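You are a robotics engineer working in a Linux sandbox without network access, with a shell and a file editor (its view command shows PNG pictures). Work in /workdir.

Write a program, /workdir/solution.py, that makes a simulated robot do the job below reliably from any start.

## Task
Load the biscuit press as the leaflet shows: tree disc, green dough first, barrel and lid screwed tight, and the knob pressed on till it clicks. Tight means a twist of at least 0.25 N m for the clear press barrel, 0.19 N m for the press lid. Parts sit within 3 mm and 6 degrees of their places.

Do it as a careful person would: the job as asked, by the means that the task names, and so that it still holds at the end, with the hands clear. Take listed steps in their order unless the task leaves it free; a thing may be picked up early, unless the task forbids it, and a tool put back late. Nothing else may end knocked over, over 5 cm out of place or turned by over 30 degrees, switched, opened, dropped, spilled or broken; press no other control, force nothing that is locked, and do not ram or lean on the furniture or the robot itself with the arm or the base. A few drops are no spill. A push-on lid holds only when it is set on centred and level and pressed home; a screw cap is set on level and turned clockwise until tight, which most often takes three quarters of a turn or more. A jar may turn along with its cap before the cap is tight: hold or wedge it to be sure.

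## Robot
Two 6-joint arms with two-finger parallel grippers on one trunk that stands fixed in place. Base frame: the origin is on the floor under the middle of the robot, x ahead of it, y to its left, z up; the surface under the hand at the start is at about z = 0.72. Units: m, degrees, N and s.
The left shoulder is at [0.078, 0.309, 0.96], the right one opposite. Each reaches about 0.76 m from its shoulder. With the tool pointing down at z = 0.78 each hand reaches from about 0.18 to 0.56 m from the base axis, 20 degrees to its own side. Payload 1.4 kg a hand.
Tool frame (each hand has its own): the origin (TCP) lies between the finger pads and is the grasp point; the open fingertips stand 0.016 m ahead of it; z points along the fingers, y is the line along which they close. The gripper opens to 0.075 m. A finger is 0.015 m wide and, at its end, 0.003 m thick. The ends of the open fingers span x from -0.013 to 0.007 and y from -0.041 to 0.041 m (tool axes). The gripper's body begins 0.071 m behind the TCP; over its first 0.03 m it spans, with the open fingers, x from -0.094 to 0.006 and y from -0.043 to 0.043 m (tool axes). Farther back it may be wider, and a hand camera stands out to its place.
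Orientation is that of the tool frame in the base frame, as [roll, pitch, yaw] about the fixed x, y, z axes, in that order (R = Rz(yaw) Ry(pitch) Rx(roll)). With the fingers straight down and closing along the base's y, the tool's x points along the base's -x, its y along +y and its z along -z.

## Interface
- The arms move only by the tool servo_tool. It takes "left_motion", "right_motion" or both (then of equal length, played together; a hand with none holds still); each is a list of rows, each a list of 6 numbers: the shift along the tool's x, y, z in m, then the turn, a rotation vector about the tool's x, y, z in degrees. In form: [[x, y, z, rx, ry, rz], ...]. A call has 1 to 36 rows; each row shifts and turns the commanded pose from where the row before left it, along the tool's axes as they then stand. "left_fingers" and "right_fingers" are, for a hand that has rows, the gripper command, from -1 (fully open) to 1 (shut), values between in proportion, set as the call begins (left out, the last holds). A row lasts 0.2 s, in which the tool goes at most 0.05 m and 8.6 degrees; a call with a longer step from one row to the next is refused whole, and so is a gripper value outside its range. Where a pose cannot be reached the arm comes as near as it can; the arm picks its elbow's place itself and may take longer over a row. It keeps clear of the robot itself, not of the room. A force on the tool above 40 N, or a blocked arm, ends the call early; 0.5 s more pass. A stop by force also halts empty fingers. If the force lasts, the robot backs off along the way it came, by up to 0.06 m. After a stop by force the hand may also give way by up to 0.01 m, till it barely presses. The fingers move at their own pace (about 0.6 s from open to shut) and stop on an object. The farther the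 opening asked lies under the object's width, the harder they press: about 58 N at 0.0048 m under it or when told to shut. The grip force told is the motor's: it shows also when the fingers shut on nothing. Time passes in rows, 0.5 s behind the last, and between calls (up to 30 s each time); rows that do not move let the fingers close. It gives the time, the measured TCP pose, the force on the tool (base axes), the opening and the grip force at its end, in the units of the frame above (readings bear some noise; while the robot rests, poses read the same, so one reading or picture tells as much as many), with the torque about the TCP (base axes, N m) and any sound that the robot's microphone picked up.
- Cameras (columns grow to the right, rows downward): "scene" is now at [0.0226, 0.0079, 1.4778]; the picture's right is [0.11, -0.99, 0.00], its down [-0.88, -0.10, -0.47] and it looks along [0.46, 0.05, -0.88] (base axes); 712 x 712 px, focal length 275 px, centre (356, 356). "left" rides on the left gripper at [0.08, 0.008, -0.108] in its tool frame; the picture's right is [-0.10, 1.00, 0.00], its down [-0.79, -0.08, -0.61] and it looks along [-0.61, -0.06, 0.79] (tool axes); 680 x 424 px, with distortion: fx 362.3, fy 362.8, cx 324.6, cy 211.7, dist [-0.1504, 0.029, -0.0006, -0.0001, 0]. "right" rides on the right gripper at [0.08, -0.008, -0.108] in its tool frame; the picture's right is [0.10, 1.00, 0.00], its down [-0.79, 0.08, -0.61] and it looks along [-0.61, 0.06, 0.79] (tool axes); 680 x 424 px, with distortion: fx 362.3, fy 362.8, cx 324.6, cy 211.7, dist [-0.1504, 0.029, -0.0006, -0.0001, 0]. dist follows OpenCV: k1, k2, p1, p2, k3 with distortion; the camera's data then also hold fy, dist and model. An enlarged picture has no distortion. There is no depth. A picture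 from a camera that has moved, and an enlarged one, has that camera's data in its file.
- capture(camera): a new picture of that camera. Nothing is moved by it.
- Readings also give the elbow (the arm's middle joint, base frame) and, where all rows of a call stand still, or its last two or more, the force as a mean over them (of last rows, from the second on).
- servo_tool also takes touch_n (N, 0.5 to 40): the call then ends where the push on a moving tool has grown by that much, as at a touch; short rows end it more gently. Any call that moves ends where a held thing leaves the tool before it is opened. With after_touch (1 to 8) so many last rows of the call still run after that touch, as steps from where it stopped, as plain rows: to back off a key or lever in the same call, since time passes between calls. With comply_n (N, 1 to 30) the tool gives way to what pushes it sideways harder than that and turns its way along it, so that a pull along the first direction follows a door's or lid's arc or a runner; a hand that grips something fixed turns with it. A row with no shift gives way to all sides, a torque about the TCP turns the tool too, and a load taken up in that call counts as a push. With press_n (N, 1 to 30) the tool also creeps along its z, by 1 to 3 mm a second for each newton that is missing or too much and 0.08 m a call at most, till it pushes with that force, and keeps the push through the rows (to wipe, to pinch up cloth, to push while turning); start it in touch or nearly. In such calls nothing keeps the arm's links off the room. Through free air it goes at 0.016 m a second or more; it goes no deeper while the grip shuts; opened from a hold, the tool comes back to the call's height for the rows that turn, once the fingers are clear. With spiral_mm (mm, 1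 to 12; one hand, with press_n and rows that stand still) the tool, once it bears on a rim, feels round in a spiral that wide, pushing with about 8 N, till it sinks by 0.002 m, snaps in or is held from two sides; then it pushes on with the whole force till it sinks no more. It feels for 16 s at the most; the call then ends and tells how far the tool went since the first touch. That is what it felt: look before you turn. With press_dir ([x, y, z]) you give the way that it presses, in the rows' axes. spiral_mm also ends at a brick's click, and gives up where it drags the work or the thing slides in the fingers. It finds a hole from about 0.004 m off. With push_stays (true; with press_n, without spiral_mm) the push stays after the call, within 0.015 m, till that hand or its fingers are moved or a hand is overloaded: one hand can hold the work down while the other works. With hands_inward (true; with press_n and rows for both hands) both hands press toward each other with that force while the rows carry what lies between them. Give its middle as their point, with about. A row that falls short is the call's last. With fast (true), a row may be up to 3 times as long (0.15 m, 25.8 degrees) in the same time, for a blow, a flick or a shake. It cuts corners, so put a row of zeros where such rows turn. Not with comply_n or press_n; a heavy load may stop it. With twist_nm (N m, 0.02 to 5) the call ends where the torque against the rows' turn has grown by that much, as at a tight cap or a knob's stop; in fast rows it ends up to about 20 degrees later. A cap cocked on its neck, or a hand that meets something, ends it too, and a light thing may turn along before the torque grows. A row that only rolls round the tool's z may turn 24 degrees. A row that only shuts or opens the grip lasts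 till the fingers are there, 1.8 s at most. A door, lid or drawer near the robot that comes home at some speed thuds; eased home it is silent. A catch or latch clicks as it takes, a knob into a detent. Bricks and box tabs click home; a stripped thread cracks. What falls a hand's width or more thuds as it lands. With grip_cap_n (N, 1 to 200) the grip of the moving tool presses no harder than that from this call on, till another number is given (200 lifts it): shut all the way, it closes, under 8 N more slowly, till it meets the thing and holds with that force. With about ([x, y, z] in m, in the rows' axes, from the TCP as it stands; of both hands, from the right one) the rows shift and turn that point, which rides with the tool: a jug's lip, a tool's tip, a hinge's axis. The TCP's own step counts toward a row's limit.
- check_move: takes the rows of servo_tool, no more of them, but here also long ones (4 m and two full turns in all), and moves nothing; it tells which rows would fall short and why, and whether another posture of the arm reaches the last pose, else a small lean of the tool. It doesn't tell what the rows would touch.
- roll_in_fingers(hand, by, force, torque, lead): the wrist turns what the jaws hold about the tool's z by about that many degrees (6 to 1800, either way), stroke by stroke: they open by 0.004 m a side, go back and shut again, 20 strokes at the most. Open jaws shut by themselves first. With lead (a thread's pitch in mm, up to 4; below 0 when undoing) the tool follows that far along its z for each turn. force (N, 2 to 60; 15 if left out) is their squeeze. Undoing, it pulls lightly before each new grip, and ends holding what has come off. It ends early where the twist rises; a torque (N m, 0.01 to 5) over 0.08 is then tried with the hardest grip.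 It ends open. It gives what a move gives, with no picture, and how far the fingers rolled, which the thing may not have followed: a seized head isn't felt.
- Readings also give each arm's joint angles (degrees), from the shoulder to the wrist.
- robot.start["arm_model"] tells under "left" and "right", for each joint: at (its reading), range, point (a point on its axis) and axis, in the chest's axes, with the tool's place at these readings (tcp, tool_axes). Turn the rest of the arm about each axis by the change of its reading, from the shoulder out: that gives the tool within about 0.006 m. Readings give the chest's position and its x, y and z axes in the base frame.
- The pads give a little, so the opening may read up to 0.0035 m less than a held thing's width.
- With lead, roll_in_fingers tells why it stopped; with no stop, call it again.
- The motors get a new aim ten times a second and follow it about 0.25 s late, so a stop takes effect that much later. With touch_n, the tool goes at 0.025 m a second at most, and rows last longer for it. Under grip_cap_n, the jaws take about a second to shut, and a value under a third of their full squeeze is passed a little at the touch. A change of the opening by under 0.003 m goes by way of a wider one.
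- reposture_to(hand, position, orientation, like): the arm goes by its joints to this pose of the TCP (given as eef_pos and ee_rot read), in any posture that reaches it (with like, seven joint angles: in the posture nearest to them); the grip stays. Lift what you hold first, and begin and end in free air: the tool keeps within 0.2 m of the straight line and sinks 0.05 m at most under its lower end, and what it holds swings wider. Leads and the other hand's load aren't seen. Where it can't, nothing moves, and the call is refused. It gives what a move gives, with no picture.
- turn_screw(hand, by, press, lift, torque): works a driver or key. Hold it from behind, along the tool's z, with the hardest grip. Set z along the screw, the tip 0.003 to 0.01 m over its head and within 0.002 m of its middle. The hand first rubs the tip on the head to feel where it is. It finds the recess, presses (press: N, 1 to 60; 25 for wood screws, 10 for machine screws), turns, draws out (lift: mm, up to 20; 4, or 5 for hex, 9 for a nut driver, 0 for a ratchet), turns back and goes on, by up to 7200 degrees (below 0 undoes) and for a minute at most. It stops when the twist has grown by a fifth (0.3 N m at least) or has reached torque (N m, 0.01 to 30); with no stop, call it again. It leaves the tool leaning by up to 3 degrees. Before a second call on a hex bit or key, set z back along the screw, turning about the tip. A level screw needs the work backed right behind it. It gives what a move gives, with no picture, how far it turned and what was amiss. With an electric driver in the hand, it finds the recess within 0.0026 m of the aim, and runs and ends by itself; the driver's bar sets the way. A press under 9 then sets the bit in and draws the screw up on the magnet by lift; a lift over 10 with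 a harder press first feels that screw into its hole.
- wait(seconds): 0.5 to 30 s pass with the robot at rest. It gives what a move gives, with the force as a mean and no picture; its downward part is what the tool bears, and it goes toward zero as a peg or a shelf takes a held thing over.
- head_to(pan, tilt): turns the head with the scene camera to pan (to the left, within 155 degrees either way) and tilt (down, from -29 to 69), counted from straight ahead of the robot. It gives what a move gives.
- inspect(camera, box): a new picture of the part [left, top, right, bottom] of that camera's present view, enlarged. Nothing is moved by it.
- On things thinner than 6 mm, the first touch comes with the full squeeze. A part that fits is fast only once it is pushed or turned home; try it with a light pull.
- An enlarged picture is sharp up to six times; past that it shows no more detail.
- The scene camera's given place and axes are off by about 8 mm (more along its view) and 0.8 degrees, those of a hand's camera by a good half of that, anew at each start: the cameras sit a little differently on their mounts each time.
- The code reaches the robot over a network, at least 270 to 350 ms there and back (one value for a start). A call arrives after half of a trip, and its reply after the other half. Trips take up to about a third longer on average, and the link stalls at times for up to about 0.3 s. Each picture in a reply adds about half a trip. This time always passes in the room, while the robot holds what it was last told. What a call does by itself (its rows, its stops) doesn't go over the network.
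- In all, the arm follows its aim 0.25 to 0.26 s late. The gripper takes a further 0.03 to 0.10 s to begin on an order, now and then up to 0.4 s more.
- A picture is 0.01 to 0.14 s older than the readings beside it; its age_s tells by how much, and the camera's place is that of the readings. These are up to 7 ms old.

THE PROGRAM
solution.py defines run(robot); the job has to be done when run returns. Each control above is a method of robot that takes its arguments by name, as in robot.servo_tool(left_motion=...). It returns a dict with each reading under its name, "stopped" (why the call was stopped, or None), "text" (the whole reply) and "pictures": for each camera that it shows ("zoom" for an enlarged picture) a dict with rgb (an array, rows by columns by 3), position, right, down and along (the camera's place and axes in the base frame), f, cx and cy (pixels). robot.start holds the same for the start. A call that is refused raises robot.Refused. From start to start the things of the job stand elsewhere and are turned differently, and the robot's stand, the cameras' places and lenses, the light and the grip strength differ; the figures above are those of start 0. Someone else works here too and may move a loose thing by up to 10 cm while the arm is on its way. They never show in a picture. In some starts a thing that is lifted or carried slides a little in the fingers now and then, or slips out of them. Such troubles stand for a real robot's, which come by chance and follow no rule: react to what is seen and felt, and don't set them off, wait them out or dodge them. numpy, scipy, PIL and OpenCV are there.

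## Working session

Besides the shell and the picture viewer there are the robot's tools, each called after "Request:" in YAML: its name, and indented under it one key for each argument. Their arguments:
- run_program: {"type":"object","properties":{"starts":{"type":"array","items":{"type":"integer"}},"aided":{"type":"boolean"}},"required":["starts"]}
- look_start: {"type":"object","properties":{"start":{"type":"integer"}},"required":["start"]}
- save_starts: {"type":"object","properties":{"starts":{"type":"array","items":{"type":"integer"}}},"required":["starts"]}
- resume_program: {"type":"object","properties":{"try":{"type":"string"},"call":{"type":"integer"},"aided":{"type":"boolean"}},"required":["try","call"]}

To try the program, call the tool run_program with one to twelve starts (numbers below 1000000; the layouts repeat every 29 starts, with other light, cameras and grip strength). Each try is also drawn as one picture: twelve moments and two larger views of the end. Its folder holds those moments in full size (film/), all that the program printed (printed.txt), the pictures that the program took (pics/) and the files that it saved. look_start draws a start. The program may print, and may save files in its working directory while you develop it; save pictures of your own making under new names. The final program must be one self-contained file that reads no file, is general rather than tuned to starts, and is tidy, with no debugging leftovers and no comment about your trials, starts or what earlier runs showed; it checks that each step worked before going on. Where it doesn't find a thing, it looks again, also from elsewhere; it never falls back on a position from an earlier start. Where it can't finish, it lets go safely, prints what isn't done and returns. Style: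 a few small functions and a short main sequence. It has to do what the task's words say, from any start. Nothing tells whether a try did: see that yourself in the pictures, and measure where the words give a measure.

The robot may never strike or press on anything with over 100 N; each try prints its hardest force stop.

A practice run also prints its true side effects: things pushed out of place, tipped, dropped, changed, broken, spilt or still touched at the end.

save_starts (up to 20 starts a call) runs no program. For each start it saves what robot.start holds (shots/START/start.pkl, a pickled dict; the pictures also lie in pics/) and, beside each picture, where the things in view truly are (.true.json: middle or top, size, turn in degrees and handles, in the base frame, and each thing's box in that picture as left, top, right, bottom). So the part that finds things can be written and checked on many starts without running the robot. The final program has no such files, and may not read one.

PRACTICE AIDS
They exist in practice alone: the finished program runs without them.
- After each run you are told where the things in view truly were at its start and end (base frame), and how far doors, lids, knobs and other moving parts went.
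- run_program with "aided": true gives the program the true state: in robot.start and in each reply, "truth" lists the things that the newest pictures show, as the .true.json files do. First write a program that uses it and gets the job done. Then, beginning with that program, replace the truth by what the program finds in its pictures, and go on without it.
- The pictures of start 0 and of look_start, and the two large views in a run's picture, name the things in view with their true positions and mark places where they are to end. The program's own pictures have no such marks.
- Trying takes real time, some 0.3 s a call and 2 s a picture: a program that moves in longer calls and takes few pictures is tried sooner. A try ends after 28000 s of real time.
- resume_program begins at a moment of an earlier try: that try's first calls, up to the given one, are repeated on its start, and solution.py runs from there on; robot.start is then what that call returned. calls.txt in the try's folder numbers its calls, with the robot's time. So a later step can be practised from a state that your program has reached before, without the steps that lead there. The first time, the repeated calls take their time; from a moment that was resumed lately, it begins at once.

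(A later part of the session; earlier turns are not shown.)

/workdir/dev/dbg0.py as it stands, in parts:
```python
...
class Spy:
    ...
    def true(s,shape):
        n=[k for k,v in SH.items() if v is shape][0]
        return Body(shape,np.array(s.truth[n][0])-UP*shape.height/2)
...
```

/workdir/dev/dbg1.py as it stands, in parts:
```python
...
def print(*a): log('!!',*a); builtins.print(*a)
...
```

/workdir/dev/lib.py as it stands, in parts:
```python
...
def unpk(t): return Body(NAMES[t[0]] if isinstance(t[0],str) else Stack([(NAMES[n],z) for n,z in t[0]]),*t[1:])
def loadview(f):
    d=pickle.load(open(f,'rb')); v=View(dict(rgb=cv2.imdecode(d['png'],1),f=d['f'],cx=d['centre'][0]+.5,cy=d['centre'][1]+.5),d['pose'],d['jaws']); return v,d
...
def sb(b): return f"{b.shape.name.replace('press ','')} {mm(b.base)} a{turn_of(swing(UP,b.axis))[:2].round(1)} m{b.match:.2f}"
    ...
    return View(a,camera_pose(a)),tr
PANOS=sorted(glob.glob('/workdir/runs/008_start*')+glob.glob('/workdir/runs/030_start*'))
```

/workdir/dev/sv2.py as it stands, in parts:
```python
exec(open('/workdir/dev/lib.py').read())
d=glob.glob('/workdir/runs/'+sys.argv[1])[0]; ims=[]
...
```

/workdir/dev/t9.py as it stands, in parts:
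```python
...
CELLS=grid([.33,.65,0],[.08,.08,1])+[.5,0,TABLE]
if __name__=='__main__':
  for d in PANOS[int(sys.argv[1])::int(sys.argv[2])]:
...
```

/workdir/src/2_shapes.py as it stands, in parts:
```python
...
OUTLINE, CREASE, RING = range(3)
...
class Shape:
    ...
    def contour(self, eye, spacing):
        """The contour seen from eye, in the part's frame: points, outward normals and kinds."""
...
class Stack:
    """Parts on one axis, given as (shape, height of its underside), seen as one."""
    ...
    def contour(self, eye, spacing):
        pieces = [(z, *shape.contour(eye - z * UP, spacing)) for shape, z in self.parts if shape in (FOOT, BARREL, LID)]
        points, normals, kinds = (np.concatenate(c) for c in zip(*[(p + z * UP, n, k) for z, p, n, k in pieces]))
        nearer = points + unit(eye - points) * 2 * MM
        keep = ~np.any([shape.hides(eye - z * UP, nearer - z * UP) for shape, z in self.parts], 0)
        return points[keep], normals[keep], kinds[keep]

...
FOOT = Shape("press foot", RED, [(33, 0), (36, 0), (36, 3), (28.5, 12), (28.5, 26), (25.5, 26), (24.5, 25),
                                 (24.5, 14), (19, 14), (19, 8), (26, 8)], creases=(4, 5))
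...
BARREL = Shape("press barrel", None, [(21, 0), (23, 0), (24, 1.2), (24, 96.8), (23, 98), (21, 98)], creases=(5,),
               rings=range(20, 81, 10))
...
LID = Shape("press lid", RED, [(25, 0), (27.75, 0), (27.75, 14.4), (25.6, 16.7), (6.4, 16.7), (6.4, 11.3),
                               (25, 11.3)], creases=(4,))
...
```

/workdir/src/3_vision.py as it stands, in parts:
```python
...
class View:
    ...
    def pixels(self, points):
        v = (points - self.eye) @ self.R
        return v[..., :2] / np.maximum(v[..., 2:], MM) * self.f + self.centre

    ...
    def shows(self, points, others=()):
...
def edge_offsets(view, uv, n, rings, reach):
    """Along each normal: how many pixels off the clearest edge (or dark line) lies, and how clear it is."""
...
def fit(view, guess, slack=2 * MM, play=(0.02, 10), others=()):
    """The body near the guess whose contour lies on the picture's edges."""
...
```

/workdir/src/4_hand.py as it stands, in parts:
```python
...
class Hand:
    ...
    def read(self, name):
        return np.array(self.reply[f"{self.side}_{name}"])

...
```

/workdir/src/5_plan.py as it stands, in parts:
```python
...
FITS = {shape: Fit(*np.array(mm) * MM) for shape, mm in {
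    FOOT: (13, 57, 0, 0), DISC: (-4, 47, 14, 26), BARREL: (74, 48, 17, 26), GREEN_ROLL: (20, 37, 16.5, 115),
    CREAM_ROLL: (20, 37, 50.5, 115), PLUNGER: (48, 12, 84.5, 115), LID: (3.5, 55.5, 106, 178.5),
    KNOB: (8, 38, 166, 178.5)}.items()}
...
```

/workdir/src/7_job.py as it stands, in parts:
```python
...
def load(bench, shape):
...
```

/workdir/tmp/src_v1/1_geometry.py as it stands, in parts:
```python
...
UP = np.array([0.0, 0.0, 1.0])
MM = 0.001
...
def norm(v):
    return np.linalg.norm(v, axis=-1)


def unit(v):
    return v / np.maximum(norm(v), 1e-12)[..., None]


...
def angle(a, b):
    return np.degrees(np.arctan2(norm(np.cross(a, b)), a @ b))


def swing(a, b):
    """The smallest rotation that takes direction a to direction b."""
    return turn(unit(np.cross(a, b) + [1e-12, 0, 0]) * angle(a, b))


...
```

View /workdir/tmp/m.png

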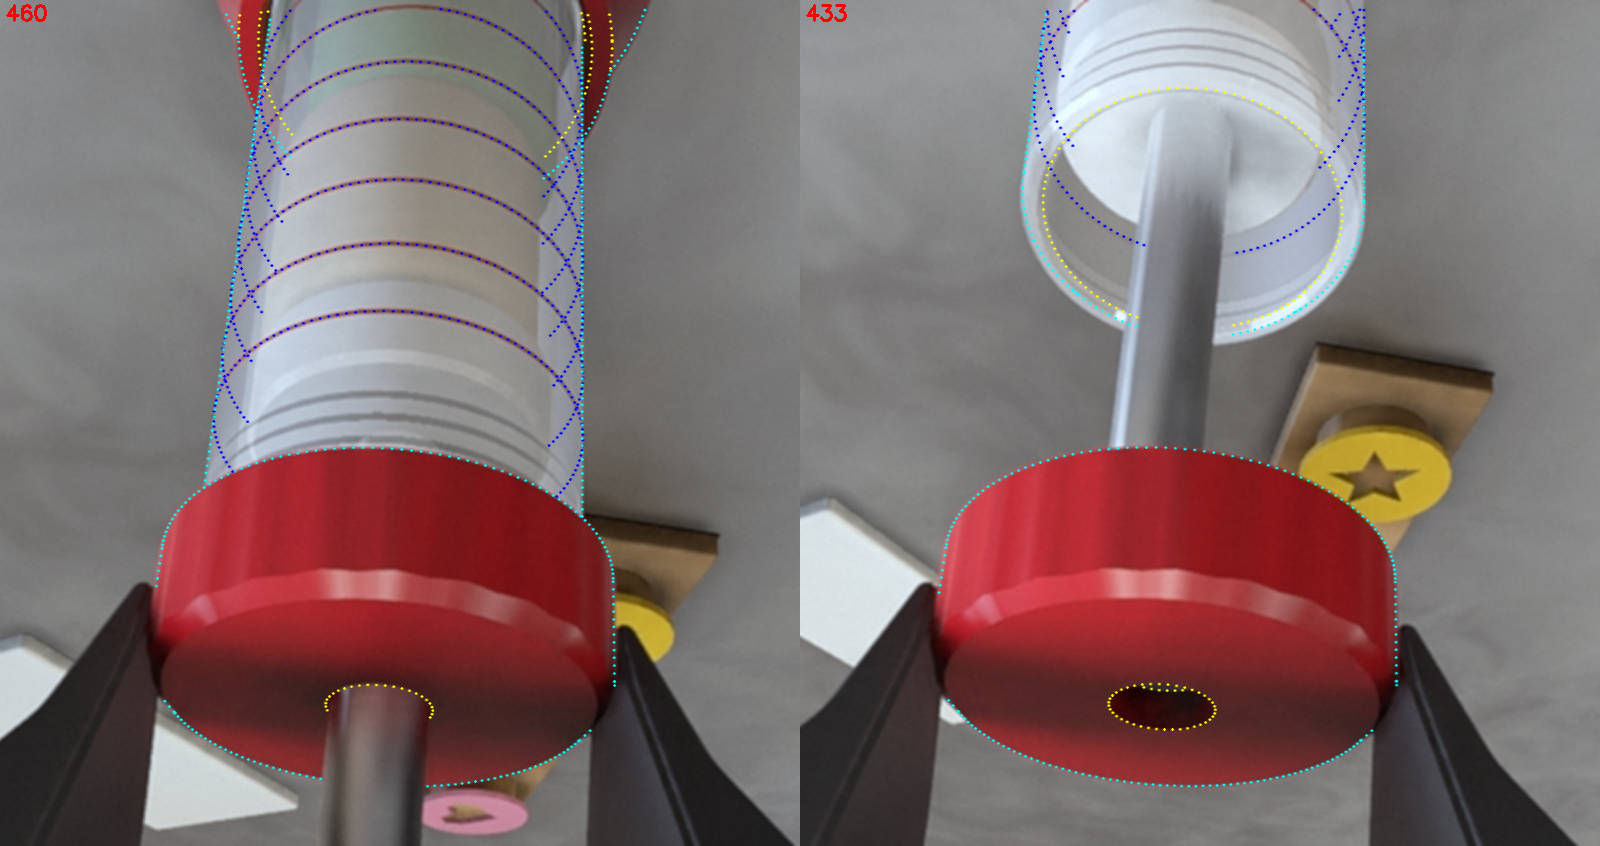

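```bash
cd /workdir; python3 - <<'E'
import json,glob
d=json.load(open('shots/0/pics/000_scene.true.json'))
for t in (d if isinstance(d,list) else d['things']): print(t['name'],{k:v for k,v in t.items() if k not in('name','box','centre')})
E
cat > dev/cal.py <<'E'
exec(open('/workdir/dev/lib.py').read())
# per-feature residuals of the stack, and linear bundle for section corrections
def feats(view,body,others):
    R=swing(UP,body.axis); eye=(view.eye-body.base)@R; parts=body.shape.parts if isinstance(body.shape,Stack) else [(body.shape,0)]
    P,N,K=body.contour(view.eye,MM); keep=view.shows(P,others); P,N,K=P[keep],N[keep],K[keep]
    L=(P-body.base)@R; r=norm(L[:,:2]); rad=np.c_[L[:,:2]/r[:,None],0*r]@R.T; ids=[]
    far=(L[:,:2]@unit(eye[:2]))/r
    for ri,zi,k,f in zip(r,L[:,2],K,far):
        bestd=1,None
        for s,z0 in parts:
            if s not in (FOOT,BARREL,LID,body.shape): continue
            nm=s.name.split()[1]
            if k==RING:
                for j,z in enumerate(s.rings):
                    if abs(z+z0-zi)<1e-5: bestd=0,[(f'ring{j}',1)]
                continue
            S=s.section+[0,z0]
            for j in range(len(S)):
                a,b=S[j],S[(j+1)%len(S)]; t=np.clip((np.array([ri,zi])-a)@(b-a)/((b-a)@(b-a)),0,1); dd=norm(a+t*(b-a)-[ri,zi])
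                if dd<bestd[0]-1e-9: bestd=dd,[(f'{nm}{j}',1)] if t<1e-4 else [(f'{nm}{(j+1)%len(S)}',1)] if t>1-1e-4 else [(f'{nm}side{j}',1)]
        ids.append(bestd[1][0][0]+('f' if f<0 and 'side' not in bestd[1][0][0] else ''))
    uv=view.pixels(P); n=(view.pixels(P+N*1e-4)-uv)/1e-4
    off,clear=edge_offsets(view,uv,unit(n),K==RING,4)
    return np.array(ids),off/norm(n)*1e3,clear,np.c_[N,np.radians(np.cross(P-body.middle,N))*1e3],np.c_[(N*rad).sum(1),N@body.axis]
if __name__=='__main__':
  for a in sys.argv[1:]:
    if not a.isdigit(): d=glob.glob('/workdir/runs/'+a)[0]; continue
    v,r=loadview(f'{d}/v{int(a):03}.pkl'); x=[x for x in r['rec'] if not isinstance(x['found'][0],str)][-1]; b=unpk(x['found']); o=[unpk(t) for t in x['others']]
    b=b._replace(shape=Stack([(s,FITS[s].seat) for s,z in b.shape.parts])); b=fit(v,b,others=o)
    ids,off,clear,J,G=feats(v,b,o)
    print(a,f'el{90-angle(v.eye-b.middle,b.axis):.0f}',sb(b),' '.join(f'{i}:{np.median(off[(ids==i)&(clear>4)]):+.2f}({((ids==i)&(clear>4)).sum()})' for i in np.unique(ids) if ((ids==i)&(clear>4)).sum()>12))
E
grep -h "see@.* press" runs/029_start14/log.txt | awk '{printf "%s ",$1}'; echo; grep -h "see@.* press" runs/032_start0/log.txt | awk '{printf "%s ",$1}'; echo; python3 dev/cal.py 028_start14 219 222 227 029_start14 243 263 032_start0 420 460 433
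```

```text
biscuit press foot {'size': [0.072, 0.072, 0.026], 'yaw': 167.0, 'tilt': 0, 'foot_top_z': [0.72, 0.746]}
tree disc {'size': [0.047, 0.047, 0.003], 'yaw': -126.0, 'tilt': 0, 'foot_top_z': [0.74, 0.743]}
green dough roll {'size': [0.037, 0.037, 0.034], 'yaw': -103.0, 'tilt': 21, 'foot_top_z': [0.718, 0.766]}
cream dough roll {'size': [0.037, 0.037, 0.034], 'yaw': -5.0, 'tilt': 0, 'foot_top_z': [0.72, 0.754]}
press plunger {'size': [0.04, 0.04, 0.094], 'yaw': 107.0, 'tilt': 0, 'foot_top_z': [0.72, 0.814]}
clear press barrel {'size': [0.048, 0.048, 0.098], 'yaw': -2.0, 'tilt': 0, 'foot_top_z': [0.72, 0.818]}
press lid {'size': [0.056, 0.056, 0.017], 'yaw': -23.0, 'tilt': 0, 'foot_top_z': [0.72, 0.737]}
plunger knob {'size': [0.038, 0.038, 0.026], 'yaw': 35.0, 'tilt': 0, 'foot_top_z': [0.72, 0.745]}
heart disc {'size': [0.047, 0.047, 0.003], 'yaw': -126.0, 'tilt': 0, 'foot_top_z': [0.74, 0.743]}
disc holder {'size': [0.055, 0.22, 0.02], 'yaw': -36.0, 'tilt': 0, 'foot_top_z': [0.72, 0.74]}
star disc {'size': [0.047, 0.047, 0.003], 'yaw': -126.0, 'tilt': 0, 'foot_top_z': [0.74, 0.743]}
dough board {'size': [0.085, 0.17, 0.008], 'yaw': 3.0, 'tilt': 0, 'foot_top_z': [0.72, 0.728]}
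see@23 see@28 see@31 see@34 see@58 see@61 see@64 see@67 see@89 see@92 see@95 see@100 see@119 see@124 see@127 see@135 see@138 see@141 see@144 see@147 see@155 see@181 see@206 see@230 see@243 see@263 see@267 see@270 see@275 see@278 see@281 see@291 
see@61 see@64 see@68 see@71 see@159 see@162 see@165 see@168 see@171 see@181 see@184 see@208 see@234 see@259 see@284 see@299 see@327 see@330 see@333 see@336 see@339 see@357 see@360 see@363 see@366 see@369 see@386 see@389 see@392 see@394 see@397 see@402 see@420 see@423 see@433 see@436 see@439 see@442 see@445 see@448 see@452 see@455 see@460 see@463 see@466 see@467 see@470 see@473 see@474 see@477 see@480 see@484 see@487 see@490 see@493 see@496 see@499 see@502 see@505 see@508 see@513 see@516 see@519 see@522 see@525 see@528 see@538 see@550 see@563 see@576 see@590 see@602 see@615 see@627 see@639 see@651 Traceback (most recent call last):
  File "/workdir/dev/cal.py", line 28, in <module>
    v,r=loadview(f'{d}/v{int(a):03}.pkl'); x=[x for x in r['rec'] if not isinstance(x['found'][0],str)][-1]; b=unpk(x['found']); o=[unpk(t) for t in x['others']]
                                             ~~~~~~~~~~~~~~~~~~~~~~~~~~~~~~~~~~~~~~~~~~~~~~~~~~~~~~~~~~^^^^
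IndexError: list index out of range
```

```bash
cd /workdir; ls; wc -l src/*.py dev/*.py; cat mk.sh sm.sh
```

```text
__pycache__
dev
lg.sh
mk.sh
mkx.sh
pics
runs
shots
sm.sh
solution.py
src
start0
tmp
    82 src/1_geometry.py
   135 src/2_shapes.py
   198 src/3_vision.py
   206 src/4_hand.py
   122 src/5_plan.py
   123 src/6_bench.py
   276 src/7_job.py
    80 dev/base0.py
    45 dev/bundle.py
    31 dev/cal.py
     7 dev/ctl.py
    50 dev/dbg0.py
    45 dev/dbg1.py
    22 dev/e1.py
    16 dev/e2.py
    17 dev/e3.py
    14 dev/e4.py
    24 dev/e5.py
     8 dev/e6.py
    18 dev/e7.py
    54 dev/finger.py
    29 dev/kinfit.py
    39 dev/lib.py
    13 dev/mont.py
    11 dev/plot.py
     3 dev/r1.py
    23 dev/rings.py
    11 dev/s1.py
    50 dev/shape.py
    11 dev/sv.py
    10 dev/sv2.py
    16 dev/t1.py
    10 dev/t2.py
    11 dev/t3.py
    25 dev/t4.py
    11 dev/t5.py
    10 dev/t6.py
     8 dev/t7.py
    20 dev/t8.py
    14 dev/t9.py
    74 dev/vis0.py
    56 dev/x0.py
    18 dev/x1.py
    14 dev/x2.py
     6 dev/x3.py
     8 dev/y0.py
    19 dev/y1.py
    18 dev/y2.py
    14 dev/y3.py
  2125 total
cat src/[1-9]*.py dev/dbg0.py dev/dbg1.py $1 > solution.py
python3 -m py_compile solution.py
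for d in runs/$1*; do echo $d; grep -E "^==|GRIP|OFF|SEAT|FELT|!!|^real" $d/log.txt | tr '\n' ';' | sed 's/  */ /g; s/== fetch/\n==/g; s/OFF //g; s/ tilt / t/g; s/== pass_rim \[\([0-9]*\)[^]]*\]/RIM\1/g; s/== put_in ;//g; s/press //g; s/ dough roll//g'; echo; done
```

```bash
cd /workdir; cat src/1_geometry.py src/2_shapes.py src/3_vision.py
```

```text
"""Loads the biscuit press: tree disc, barrel, green dough, cream dough, plunger, lid, knob.

All parts are solids of revolution. They are found by fitting their outlines to enlarged pictures: first
from the head, then from the hand, which sees the part it holds and the place it goes to in one picture.
Lengths are in m and angles in degrees; a pose is a pair (position, rotation matrix) in the base frame.
"""
from collections import namedtuple

import cv2
import numpy as np
from scipy.spatial.transform import Rotation

TABLE = 0.72
UP = np.array([0.0, 0.0, 1.0])
MM = 0.001


class Trouble(Exception):
    """A step did not work."""


# ---------------------------------------------------------------- geometry

def norm(v):
    return np.linalg.norm(v, axis=-1)


def unit(v):
    return v / np.maximum(norm(v), 1e-12)[..., None]


def turn(vector):
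    return Rotation.from_rotvec(np.array(vector, float), degrees=True).as_matrix()


def turn_of(R):
    return Rotation.from_matrix(R).as_rotvec(degrees=True)


def angle(a, b):
    return np.degrees(np.arctan2(norm(np.cross(a, b)), a @ b))


def swing(a, b):
    """The smallest rotation that takes direction a to direction b."""
    return turn(unit(np.cross(a, b) + [1e-12, 0, 0]) * angle(a, b))


def flat(v):
    return v * [1, 1, 0]


def heading(v):
    return np.degrees(np.arctan2(v[1], v[0]))


def facing(yaw, lean=0.0):
    """The tool pointing down with its jaws level, then leaning so that it points toward yaw."""
    return turn([0, 0, yaw]) @ turn([0, 180 - lean, 0])


def chain(outer, inner):
    return outer[0] + outer[1] @ inner[0], outer[1] @ inner[1]


def camera_pose(picture):
    axes = np.array([picture["right"], picture["down"], picture["along"]]).T
    return np.array(picture["position"]), Rotation.from_matrix(axes).as_matrix()


def between(start, end, step, degrees=8.0):
    """Evenly spaced poses after start, up to end."""
    shift, twist = end[0] - start[0], turn_of(start[1].T @ end[1])
    n = int(np.ceil(max(norm(shift) / step, norm(twist) / degrees, 1)))
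    return [(start[0] + shift * k / n, start[1] @ turn(twist * k / n)) for k in range(1, n + 1)]


def grid(spans, steps):
    axes = [np.arange(-int(span / step), int(span / step) + 1) * step for span, step in zip(spans, steps)]
    return np.stack(np.meshgrid(*axes), -1).reshape(-1, len(axes))


# ---------------------------------------------------------------- the parts

OUTLINE, CREASE, RING = range(3)
RED, GREEN, CREAM = (0, 16, 0.42, 1), (120, 45, 0.22, 1), (41, 13, 0.2, 0.68)   # hue, its spread, saturation
YELLOW, PINK, REDDISH = (46, 14, 0.55, 1), (338, 22, 0.2, 0.62), (2, 11, 0.28, 1)


class Shape:
    """A solid of revolution: its half section as (radius, height) in mm, its sharp corners and printed rings."""

    def __init__(self, name, colour, section, creases=(), rings=()):
        self.name, self.colour, self.creases = name, colour, creases
        self.section, self.rings = np.array(section) * MM, np.array(rings) * MM
        self.radius, self.height = self.section.max(0)

    def radius_at(self, height):
        """The greatest radius from that height up."""
        return self.section[self.section[:, 1] >= min(height, self.height - 3 * MM), 0].max()

    def hit(self, eye, points):
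        """For each point, the least t at which eye + t (point - eye) meets the surface."""
        (r0, z0), (r1, z1) = self.section.T, np.roll(self.section, -1, 0).T
        d = (points - eye)[..., None]
        across, toward, off = d[:, 0] ** 2 + d[:, 1] ** 2, d[:, 0] * eye[0] + d[:, 1] * eye[1], eye[:2] @ eye[:2]
        with np.errstate(all="ignore"):
            t = (z0 - eye[2]) / d[:, 2]
            r = np.sqrt(across * t * t + 2 * toward * t + off)
            first = np.where((z0 == z1) & ((r - r0) * (r - r1) <= 0) & (t > 0), t, np.inf)
            slope = (r1 - r0) / (z1 - z0)
            r_eye, r_step = r0 + slope * (eye[2] - z0), slope * d[:, 2]
            a, b, c = across - r_step ** 2, toward - r_eye * r_step, off - r_eye ** 2
            for sign in (-1, 1):
                t = (sign * np.sqrt(b * b - a * c) - b) / a
                z = eye[2] + t * d[:, 2]
                first = np.where(((z - z0) * (z - z1) <= 0) & (t > 0) & (r0 + r1 > 0), np.minimum(first, t), first)
        return first.min(1)

    def lines(self, eye, spacing):
        """Rows of (radius, height, bearing, radial and upward run, corner number): all that may be a contour."""
        near, rows = np.arctan2(eye[1], eye[0]), []
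        for i, (r, z) in enumerate([*self.section, *[(self.radius + 0.1 * MM, z) for z in self.rings]]):
            n = int(2 * np.pi * r / spacing)
            rows += [(r, z, near + 2 * np.pi * (k + 0.5) / n, 0, 0, i) for k in range(n)]
        for (r, z), (dr, dz) in zip(self.section, np.roll(self.section, -1, 0) - self.section):
            graze = (r + dr / dz * (eye[2] - z)) / norm(eye[:2]) if dz and r + dr / 2 else 1
            n = round(np.hypot(dr, dz) / spacing) if abs(graze) < 1 else 0
            rows += [(r + dr * (k + 0.5) / n, z + dz * (k + 0.5) / n, near + side * np.arccos(graze), dr, dz, -1)
                     for side in (-1, 1) for k in range(n)]
        return np.array(rows)

    def contour(self, eye, spacing):
        """The contour seen from eye, in the part's frame: points, outward normals and kinds."""
        r, z, bearing, dr, dz, corner = self.lines(eye, spacing).T
        c, s = np.cos(bearing), np.sin(bearing)
        points = np.c_[r * c, r * s, z]
        along = np.where((corner >= 0)[:, None], np.c_[-s, c, dz], np.c_[dr * c, dr * s, dz])
        normals, distance = unit(np.cross(along, points - eye)), norm(points - eye)
        ahead, behind = self.hit(eye, points + normals * 3e-5), self.hit(eye, points - normals * 3e-5)
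        normals[behind > ahead] *= -1
        front, back = (np.minimum(ahead, behind) - 1) * distance, (np.maximum(ahead, behind) - 1) * distance
        crease = np.isin(corner, self.creases) & (back > -0.2 * MM)
        kinds = np.where(corner >= len(self.section), RING, np.where(np.isinf(back), OUTLINE, CREASE))
        keep = (kinds == RING) | (abs(front) < 2 * MM) & (crease | (back > 4 * MM))
        return points[keep], normals[keep], kinds[keep]

    def hides(self, eye, points):
        return (self.hit(eye, points) < 0.997) & (len(self.rings) == 0)


class Stack:
    """Parts on one axis, given as (shape, height of its underside), seen as one."""

    def __init__(self, parts):
        self.name, self.colour, self.parts = "press", None, parts
        self.rings = np.concatenate([shape.rings + z for shape, z in parts])
        self.radius, self.height = np.max([(shape.radius, z + shape.height) for shape, z in parts], 0)

    def radius_at(self, height):
        return max(shape.radius_at(height - z) for shape, z in self.parts if height < z + shape.height + MM)

    def contour(self, eye, spacing):
        pieces = [(z, *shape.contour(eye - z * UP, spacing)) for shape, z in self.parts if shape in (FOOT, BARREL, LID)]
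        points, normals, kinds = (np.concatenate(c) for c in zip(*[(p + z * UP, n, k) for z, p, n, k in pieces]))
        nearer = points + unit(eye - points) * 2 * MM
        keep = ~np.any([shape.hides(eye - z * UP, nearer - z * UP) for shape, z in self.parts], 0)
        return points[keep], normals[keep], kinds[keep]

    def hides(self, eye, points):
        return np.any([shape.hit(eye - z * UP, points - z * UP) < 0.997 for shape, z in self.parts], 0)


DISC_SECTION = [(0, 0), (23.5, 0), (23.5, 2.5), (0, 2.5)]
ROLL_SECTION = [(0, 0), (17.5, 0), (18.5, 1), (18.5, 32), (17.9, 33.4), (16.5, 34), (0, 34)]
FOOT = Shape("press foot", RED, [(33, 0), (36, 0), (36, 3), (28.5, 12), (28.5, 26), (25.5, 26), (24.5, 25),
                                 (24.5, 14), (19, 14), (19, 8), (26, 8)], creases=(4, 5))
DISC, STAR, HEART = (Shape(name + " disc", colour, DISC_SECTION)
                     for name, colour in (("tree", GREEN), ("star", YELLOW), ("heart", PINK)))
BARREL = Shape("press barrel", None, [(21, 0), (23, 0), (24, 1.2), (24, 96.8), (23, 98), (21, 98)], creases=(5,),
               rings=range(20, 81, 10))
ROLLS = GREEN_ROLL, CREAM_ROLL = [Shape(name + " dough roll", colour, ROLL_SECTION)
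                                  for name, colour in (("green", GREEN), ("cream", CREAM))]
PLUNGER = Shape("press plunger", None, [(0, 0), (20, 0), (20, 10), (19, 11), (6, 11), (6, 80), (4, 80), (4, 92.8),
                                        (2, 94), (0, 94)], creases=(2,))
LID = Shape("press lid", RED, [(25, 0), (27.75, 0), (27.75, 14.4), (25.6, 16.7), (6.4, 16.7), (6.4, 11.3),
                               (25, 11.3)], creases=(4,))
KNOB = Shape("plunger knob", RED, [(0, 0), (13, 0), (14.3, 11), (19, 13.5), (19, 21), (13.7, 25.2), (0, 25.5)],
             creases=(4,))


class Body(namedtuple("Body", "shape base axis match", defaults=(UP, 0.0))):
    """A part at a place: the middle of its underside, its axis, and the share of its contour that was seen."""

    def at(self, height):
        return self.base + self.axis * height

    @property
    def middle(self):
        return self.at(self.shape.height / 2)

    def carried(self, pose):
        return self._replace(base=pose[0] + pose[1] @ self.base, axis=pose[1] @ self.axis)

    def seen_from(self, pose):
        return self._replace(base=(self.base - pose[0]) @ pose[1], axis=self.axis @ pose[1])

    def contour(self, eye, spacing):
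        R = swing(UP, self.axis)
        points, normals, kinds = self.shape.contour((eye - self.base) @ R, spacing)
        return points @ R.T + self.base, normals @ R.T, kinds

    def hides(self, eye, points):
        R = swing(UP, self.axis)
        return self.shape.hides((eye - self.base) @ R, (points - self.base) @ R)


# ---------------------------------------------------------------- seeing

FINGER_FACES = np.array([(1, 0, 0, 7.7), (0, 0, 1, 16.7), (-1, 0, 0.79, 19.5), (0, -1, 0, 0.5), (0, 1, 0.2, 6.6)])


def balanced(rgb):
    """The picture without the colour cast that its greyest pixels show."""
    some = rgb[::7, ::7].reshape(-1, 3) + 1.0
    some = some[(some.min(1) > 0.7 * some.max(1)) & (some.min(1) > 60) & (some.max(1) < 250)]
    cast = np.median(some / some.mean(1, keepdims=True), 0) if len(some) > 200 else 1
    return np.float32(rgb / cast)


class View:
    """An enlarged picture and the pose of its camera. `jaws` gives the tool's pose and opening, if it is in view."""

    def __init__(self, picture, pose, jaws=None):
        self.rgb = balanced(picture["rgb"])
        self.f, self.centre = picture["f"], np.array([picture["cx"], picture["cy"]]) - 0.5
        self.eye, self.R = pose
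        self.size = np.array(self.rgb.shape[1::-1])
        self.jaws, self.maps = jaws, {}

    def pixels(self, points):
        v = (points - self.eye) @ self.R
        return v[..., :2] / np.maximum(v[..., 2:], MM) * self.f + self.centre

    def pitch(self, point):
        """The length that one pixel covers at a point."""
        return max((point - self.eye) @ self.R[:, 2], 0.05) / self.f

    def toward(self, point, height):
        """The point at that height which is seen in the same direction."""
        return self.eye + (point - self.eye) * (height - self.eye[2]) / (point[2] - self.eye[2])

    def behind_fingers(self, points):
        (p, R, width), hidden = self.jaws, False
        limits = FINGER_FACES[:, 3] * MM + FINGER_FACES[:, 1] * width / 2
        for faces in (FINGER_FACES[:, :3] @ R.T, FINGER_FACES[:, :3] * [1, -1, 1] @ R.T):
            rate = (points - self.eye) @ faces.T
            t = (limits - faces @ (self.eye - p)) / (rate + 1e-12)
            hidden |= np.where(rate < 0, t, 0).max(1) < np.minimum(np.where(rate >= 0, t, 1).min(1), 1)
        return hidden

    def shows(self, points, others=()):
        uv = self.pixels(points)
        seen = ((uv > 4) & (uv < self.size - 5)).all(-1)
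        if self.jaws:
            seen &= ~self.behind_fingers(points)
        for other in others:
            seen &= ~other.hides(self.eye, points)
        return seen

    def coloured(self, colour):
        if colour not in self.maps:
            hue, spread, least, most = colour
            h, s, v = cv2.split(cv2.cvtColor(cv2.GaussianBlur(self.rgb, (0, 0), 0.8), cv2.COLOR_RGB2HSV))
            self.maps[colour] = np.float32((abs((h - hue + 180) % 360 - 180) < spread) & (s > least) & (s <= most) & (v > 25))
        return self.maps[colour]

    def grain(self, colour, blur):
        """Per pixel, the direction of edges and lines as (cos, sin) of the doubled angle, fading where there are none."""
        if (colour, blur) not in self.maps:
            image = self.coloured(colour) if colour else np.log(self.rgb[..., 1] + 30)
            image = cv2.GaussianBlur(image, (0, 0), 0.7)
            gx, gy = cv2.Sobel(image, -1, 1, 0), cv2.Sobel(image, -1, 0, 1)
            tensor = cv2.GaussianBlur(np.dstack([gx * gx - gy * gy, 2 * gx * gy, gx * gx + gy * gy]), (0, 0), 0.7)
            floor = 2.0 if colour else 3 * np.median(tensor[..., 2]) + 1e-3
            self.maps[colour, blur] = cv2.GaussianBlur(tensor[..., :2] / (tensor[..., 2:] + floor), (0, 0), blur)
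        return self.maps[colour, blur]

    def busy(self, colour):
        """Per pixel, whether that colour or, with none, a good many edges are close by."""
        if colour:
            return cv2.dilate(self.coloured(colour), np.ones((41, 41)))
        return np.float32(cv2.blur(norm(self.grain(None, 1.0)), (41, 41)) > 0.15)

    def bare(self):
        """Per pixel, whether it is as light, grey and even as the table top."""
        rgb = cv2.GaussianBlur(self.rgb, (0, 0), 1.2) + 10
        even = norm(cv2.morphologyEx(np.log(rgb), cv2.MORPH_GRADIENT, np.ones((4, 4)))) < 0.2
        return np.float32(even & (rgb.min(2) > 0.72 * rgb.max(2)) & (rgb.mean(2) > 0.58 * np.median(rgb)))


def sample(image, uv):
    return cv2.remap(image, uv.astype(np.float32), None, cv2.INTER_LINEAR)


def agreement(view, contour, shifts, colour, blur):
    """How well a contour runs along the picture's edges after each of the shifts, from -1 to 1."""
    points, normals, kinds = contour
    n = unit(view.pixels(points + normals * 1e-4) - view.pixels(points))
    doubled, scores = np.c_[n[:, 0] ** 2 - n[:, 1] ** 2, 2 * n[:, 0] * n[:, 1]], []
    for some in np.array_split(shifts, len(shifts) // 2000 + 1):
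        uv = view.pixels(points + some[:, None])
        score = np.einsum("ijk,jk->i", sample(view.grain(colour, blur), uv), doubled) / len(points)
        scores.append(score * sample(view.coloured(colour), uv - n * (2 + 2 * blur)).mean(1) if colour else score)
    return np.concatenate(scores)


def search(view, guess, shifts, step, others=()):
    """The guess, moved by the best of the shifts."""
    points, normals, kinds = guess.contour(view.eye, 4 * MM if guess.shape is BARREL else 2 * MM)
    keep = view.shows(points, others) & ((kinds == OUTLINE) | (guess.shape.colour is None))
    if keep.sum() < 15:
        return guess._replace(match=0.0)
    blur = max(0.5, round(step / view.pitch(guess.middle)) / 2)
    scores = agreement(view, (points[keep], normals[keep], kinds[keep]), shifts, guess.shape.colour, blur)
    return guess._replace(base=guess.base + shifts[scores.argmax()], match=scores.max())


def edge_offsets(view, uv, n, rings, reach):
    """Along each normal: how many pixels off the clearest edge (or dark line) lies, and how clear it is."""
    steps = np.arange(-np.ceil(reach) - 3, np.ceil(reach) + 3.1, 0.5)
    across = uv[:, None] + steps[:, None] * n[:, None]
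    strip = np.mean([sample(view.rgb, across + k * n[:, None, ::-1] * [1, -1]) for k in (-1.5, -0.5, 0.5, 1.5)], 0)
    grey = strip[..., 1] + strip[..., 2]
    line = np.minimum(grey[:, :-10], grey[:, 10:]) / 2 + (grey[:, :-10] + grey[:, 10:]) / 4 - grey[:, 5:-5]
    clear = np.where(rings[:, None], line, norm(strip[:, 7:-3] - strip[:, 3:-7]))
    before, peak, after, steps = clear[:, :-2], clear[:, 1:-1], clear[:, 2:], steps[6:-6]
    peaks = np.maximum(peak, 0) * ((peak >= before) & (peak >= after))
    best = np.arange(len(uv)), np.argmax(np.sqrt(peaks) * np.exp(-0.5 * (steps / reach) ** 2), 1)
    fine = (before - after)[best] / np.minimum((before + after - 2 * peak)[best], -1e-6)
    return steps[best[1]] + 0.25 * np.clip(fine, -1, 1), peaks[best]


def snap(view, contour, pivot, reach, play, tilted):
    """The small shift and turn about pivot that lay a contour on the picture's edges, and the share that fits.

    play gives how far the result may stray (m, degrees); tilted is the turn already used up."""
    points, normals, kinds = contour
    uv = view.pixels(points)
    n = (view.pixels(points + normals * 1e-4) - uv) / 1e-4
    offsets, clear = edge_offsets(view, uv, unit(n), kinds == RING, reach)
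    J = np.c_[normals, np.radians(np.cross(points - pivot, normals))] * norm(n)[:, None]
    prior, x = np.repeat(2 / np.array(play), 3) ** 2, np.zeros(6)
    for scale in np.geomspace(reach, max(reach / 5, 0.4), 8):
        w = clear ** 2 / (clear ** 2 + 50) / (1 + ((offsets - J @ x) / scale) ** 2) ** 2
        x = np.linalg.solve((J.T * w) @ J + np.diag(prior), (J.T * w) @ offsets - prior * np.r_[0, 0, 0, tilted])
    return x[:3], x[3:], np.mean((abs(offsets - J @ x) < np.maximum(0.7, 0.2 * MM * norm(n))) & (clear > 4))


def fit(view, guess, slack=2 * MM, play=(0.02, 10), others=()):
    """The body near the guess whose contour lies on the picture's edges."""
    body, pitch = guess, view.pitch(guess.middle)
    for reach in np.geomspace(max(slack / pitch, 3), 2, 6):
        contour = body.contour(view.eye, max(3 * pitch, MM))
        keep = view.shows(contour[0], others)
        if keep.sum() < 15:
            return guess._replace(match=0.0)
        tilted = turn_of(swing(guess.axis, body.axis))
        shift, twist, match = snap(view, [c[keep] for c in contour], body.middle, reach, play, tilted)
        axis = turn(twist) @ body.axis
        body = Body(body.shape, body.middle + shift - axis * body.shape.height / 2, axis, match)
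    return body


def refine(view, guess, slack, play, others=()):
    """Like fit, but not misled by printed rings, which also fit one ring higher or lower."""
    found = [fit(view, guess, slack, play, others)]
    if len(guess.shape.rings):
        found += [fit(view, found[0]._replace(base=found[0].at(k * 10 * MM)), MM, play, others) for k in (-1, 1)]
    return best(found)


def best(bodies):
    return max(bodies, key=lambda body: body.match)


def locate(view, guess, spread, depth, others=()):
    """Finds a part up to `spread` beside the guess and up to `depth` before or behind it."""
    step = max(spread / 20, 0.6 * MM)
    shifts = grid([spread, spread, depth], [step, step, 4 * MM]) @ swing(UP, guess.middle - view.eye).T
    return refine(view, search(view, guess, shifts, step, others), 1.5 * MM + step, (0.02, 10), others)


def seek(view, guess, spread, others=()):
    """Finds a part close to the guess or else up to `spread` and some degrees off it."""
    found = locate(view, guess, 0.008, 0.004, others)
    for tilt in sorted(grid([7, 7, 0], [7, 7, 1]), key=norm):
        if found.match < 0.6:
            found = best([found, locate(view, guess._replace(axis=turn(tilt) @ guess.axis), spread, spread / 2.5, others)])
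    return found


def scan(view, models, cells):
    """Shifts the models all over the cells, each 8 cm square; returns the places that fit, the likeliest first."""
    shape, shifts = models[0].shape, grid([0.04, 0.04, 0], [2 * MM, 2 * MM, 1])
    busy, rough = view.busy(shape.colour), []
    for guess in [model._replace(base=model.base + cell) for model in models for cell in cells]:
        some = shifts[sample(busy, view.pixels(guess.middle + shifts)[None])[0] > 0.5]
        rough += [search(view, guess, some, 1.5 * MM)] if len(some) else []
    rough = sorted(rough, key=lambda body: -body.match)[:4 if shape.colour else 12]
    play = 0.015, 25 if shape in ROLLS or len(models) > 1 else 3
    pairs = [(body.match, refine(view, body, 2 * MM, play)) for body in rough if body.match > 0.2]
    return [body for score, body in sorted(pairs, key=lambda pair: -pair[0] - 2 * pair[1].match)]
```

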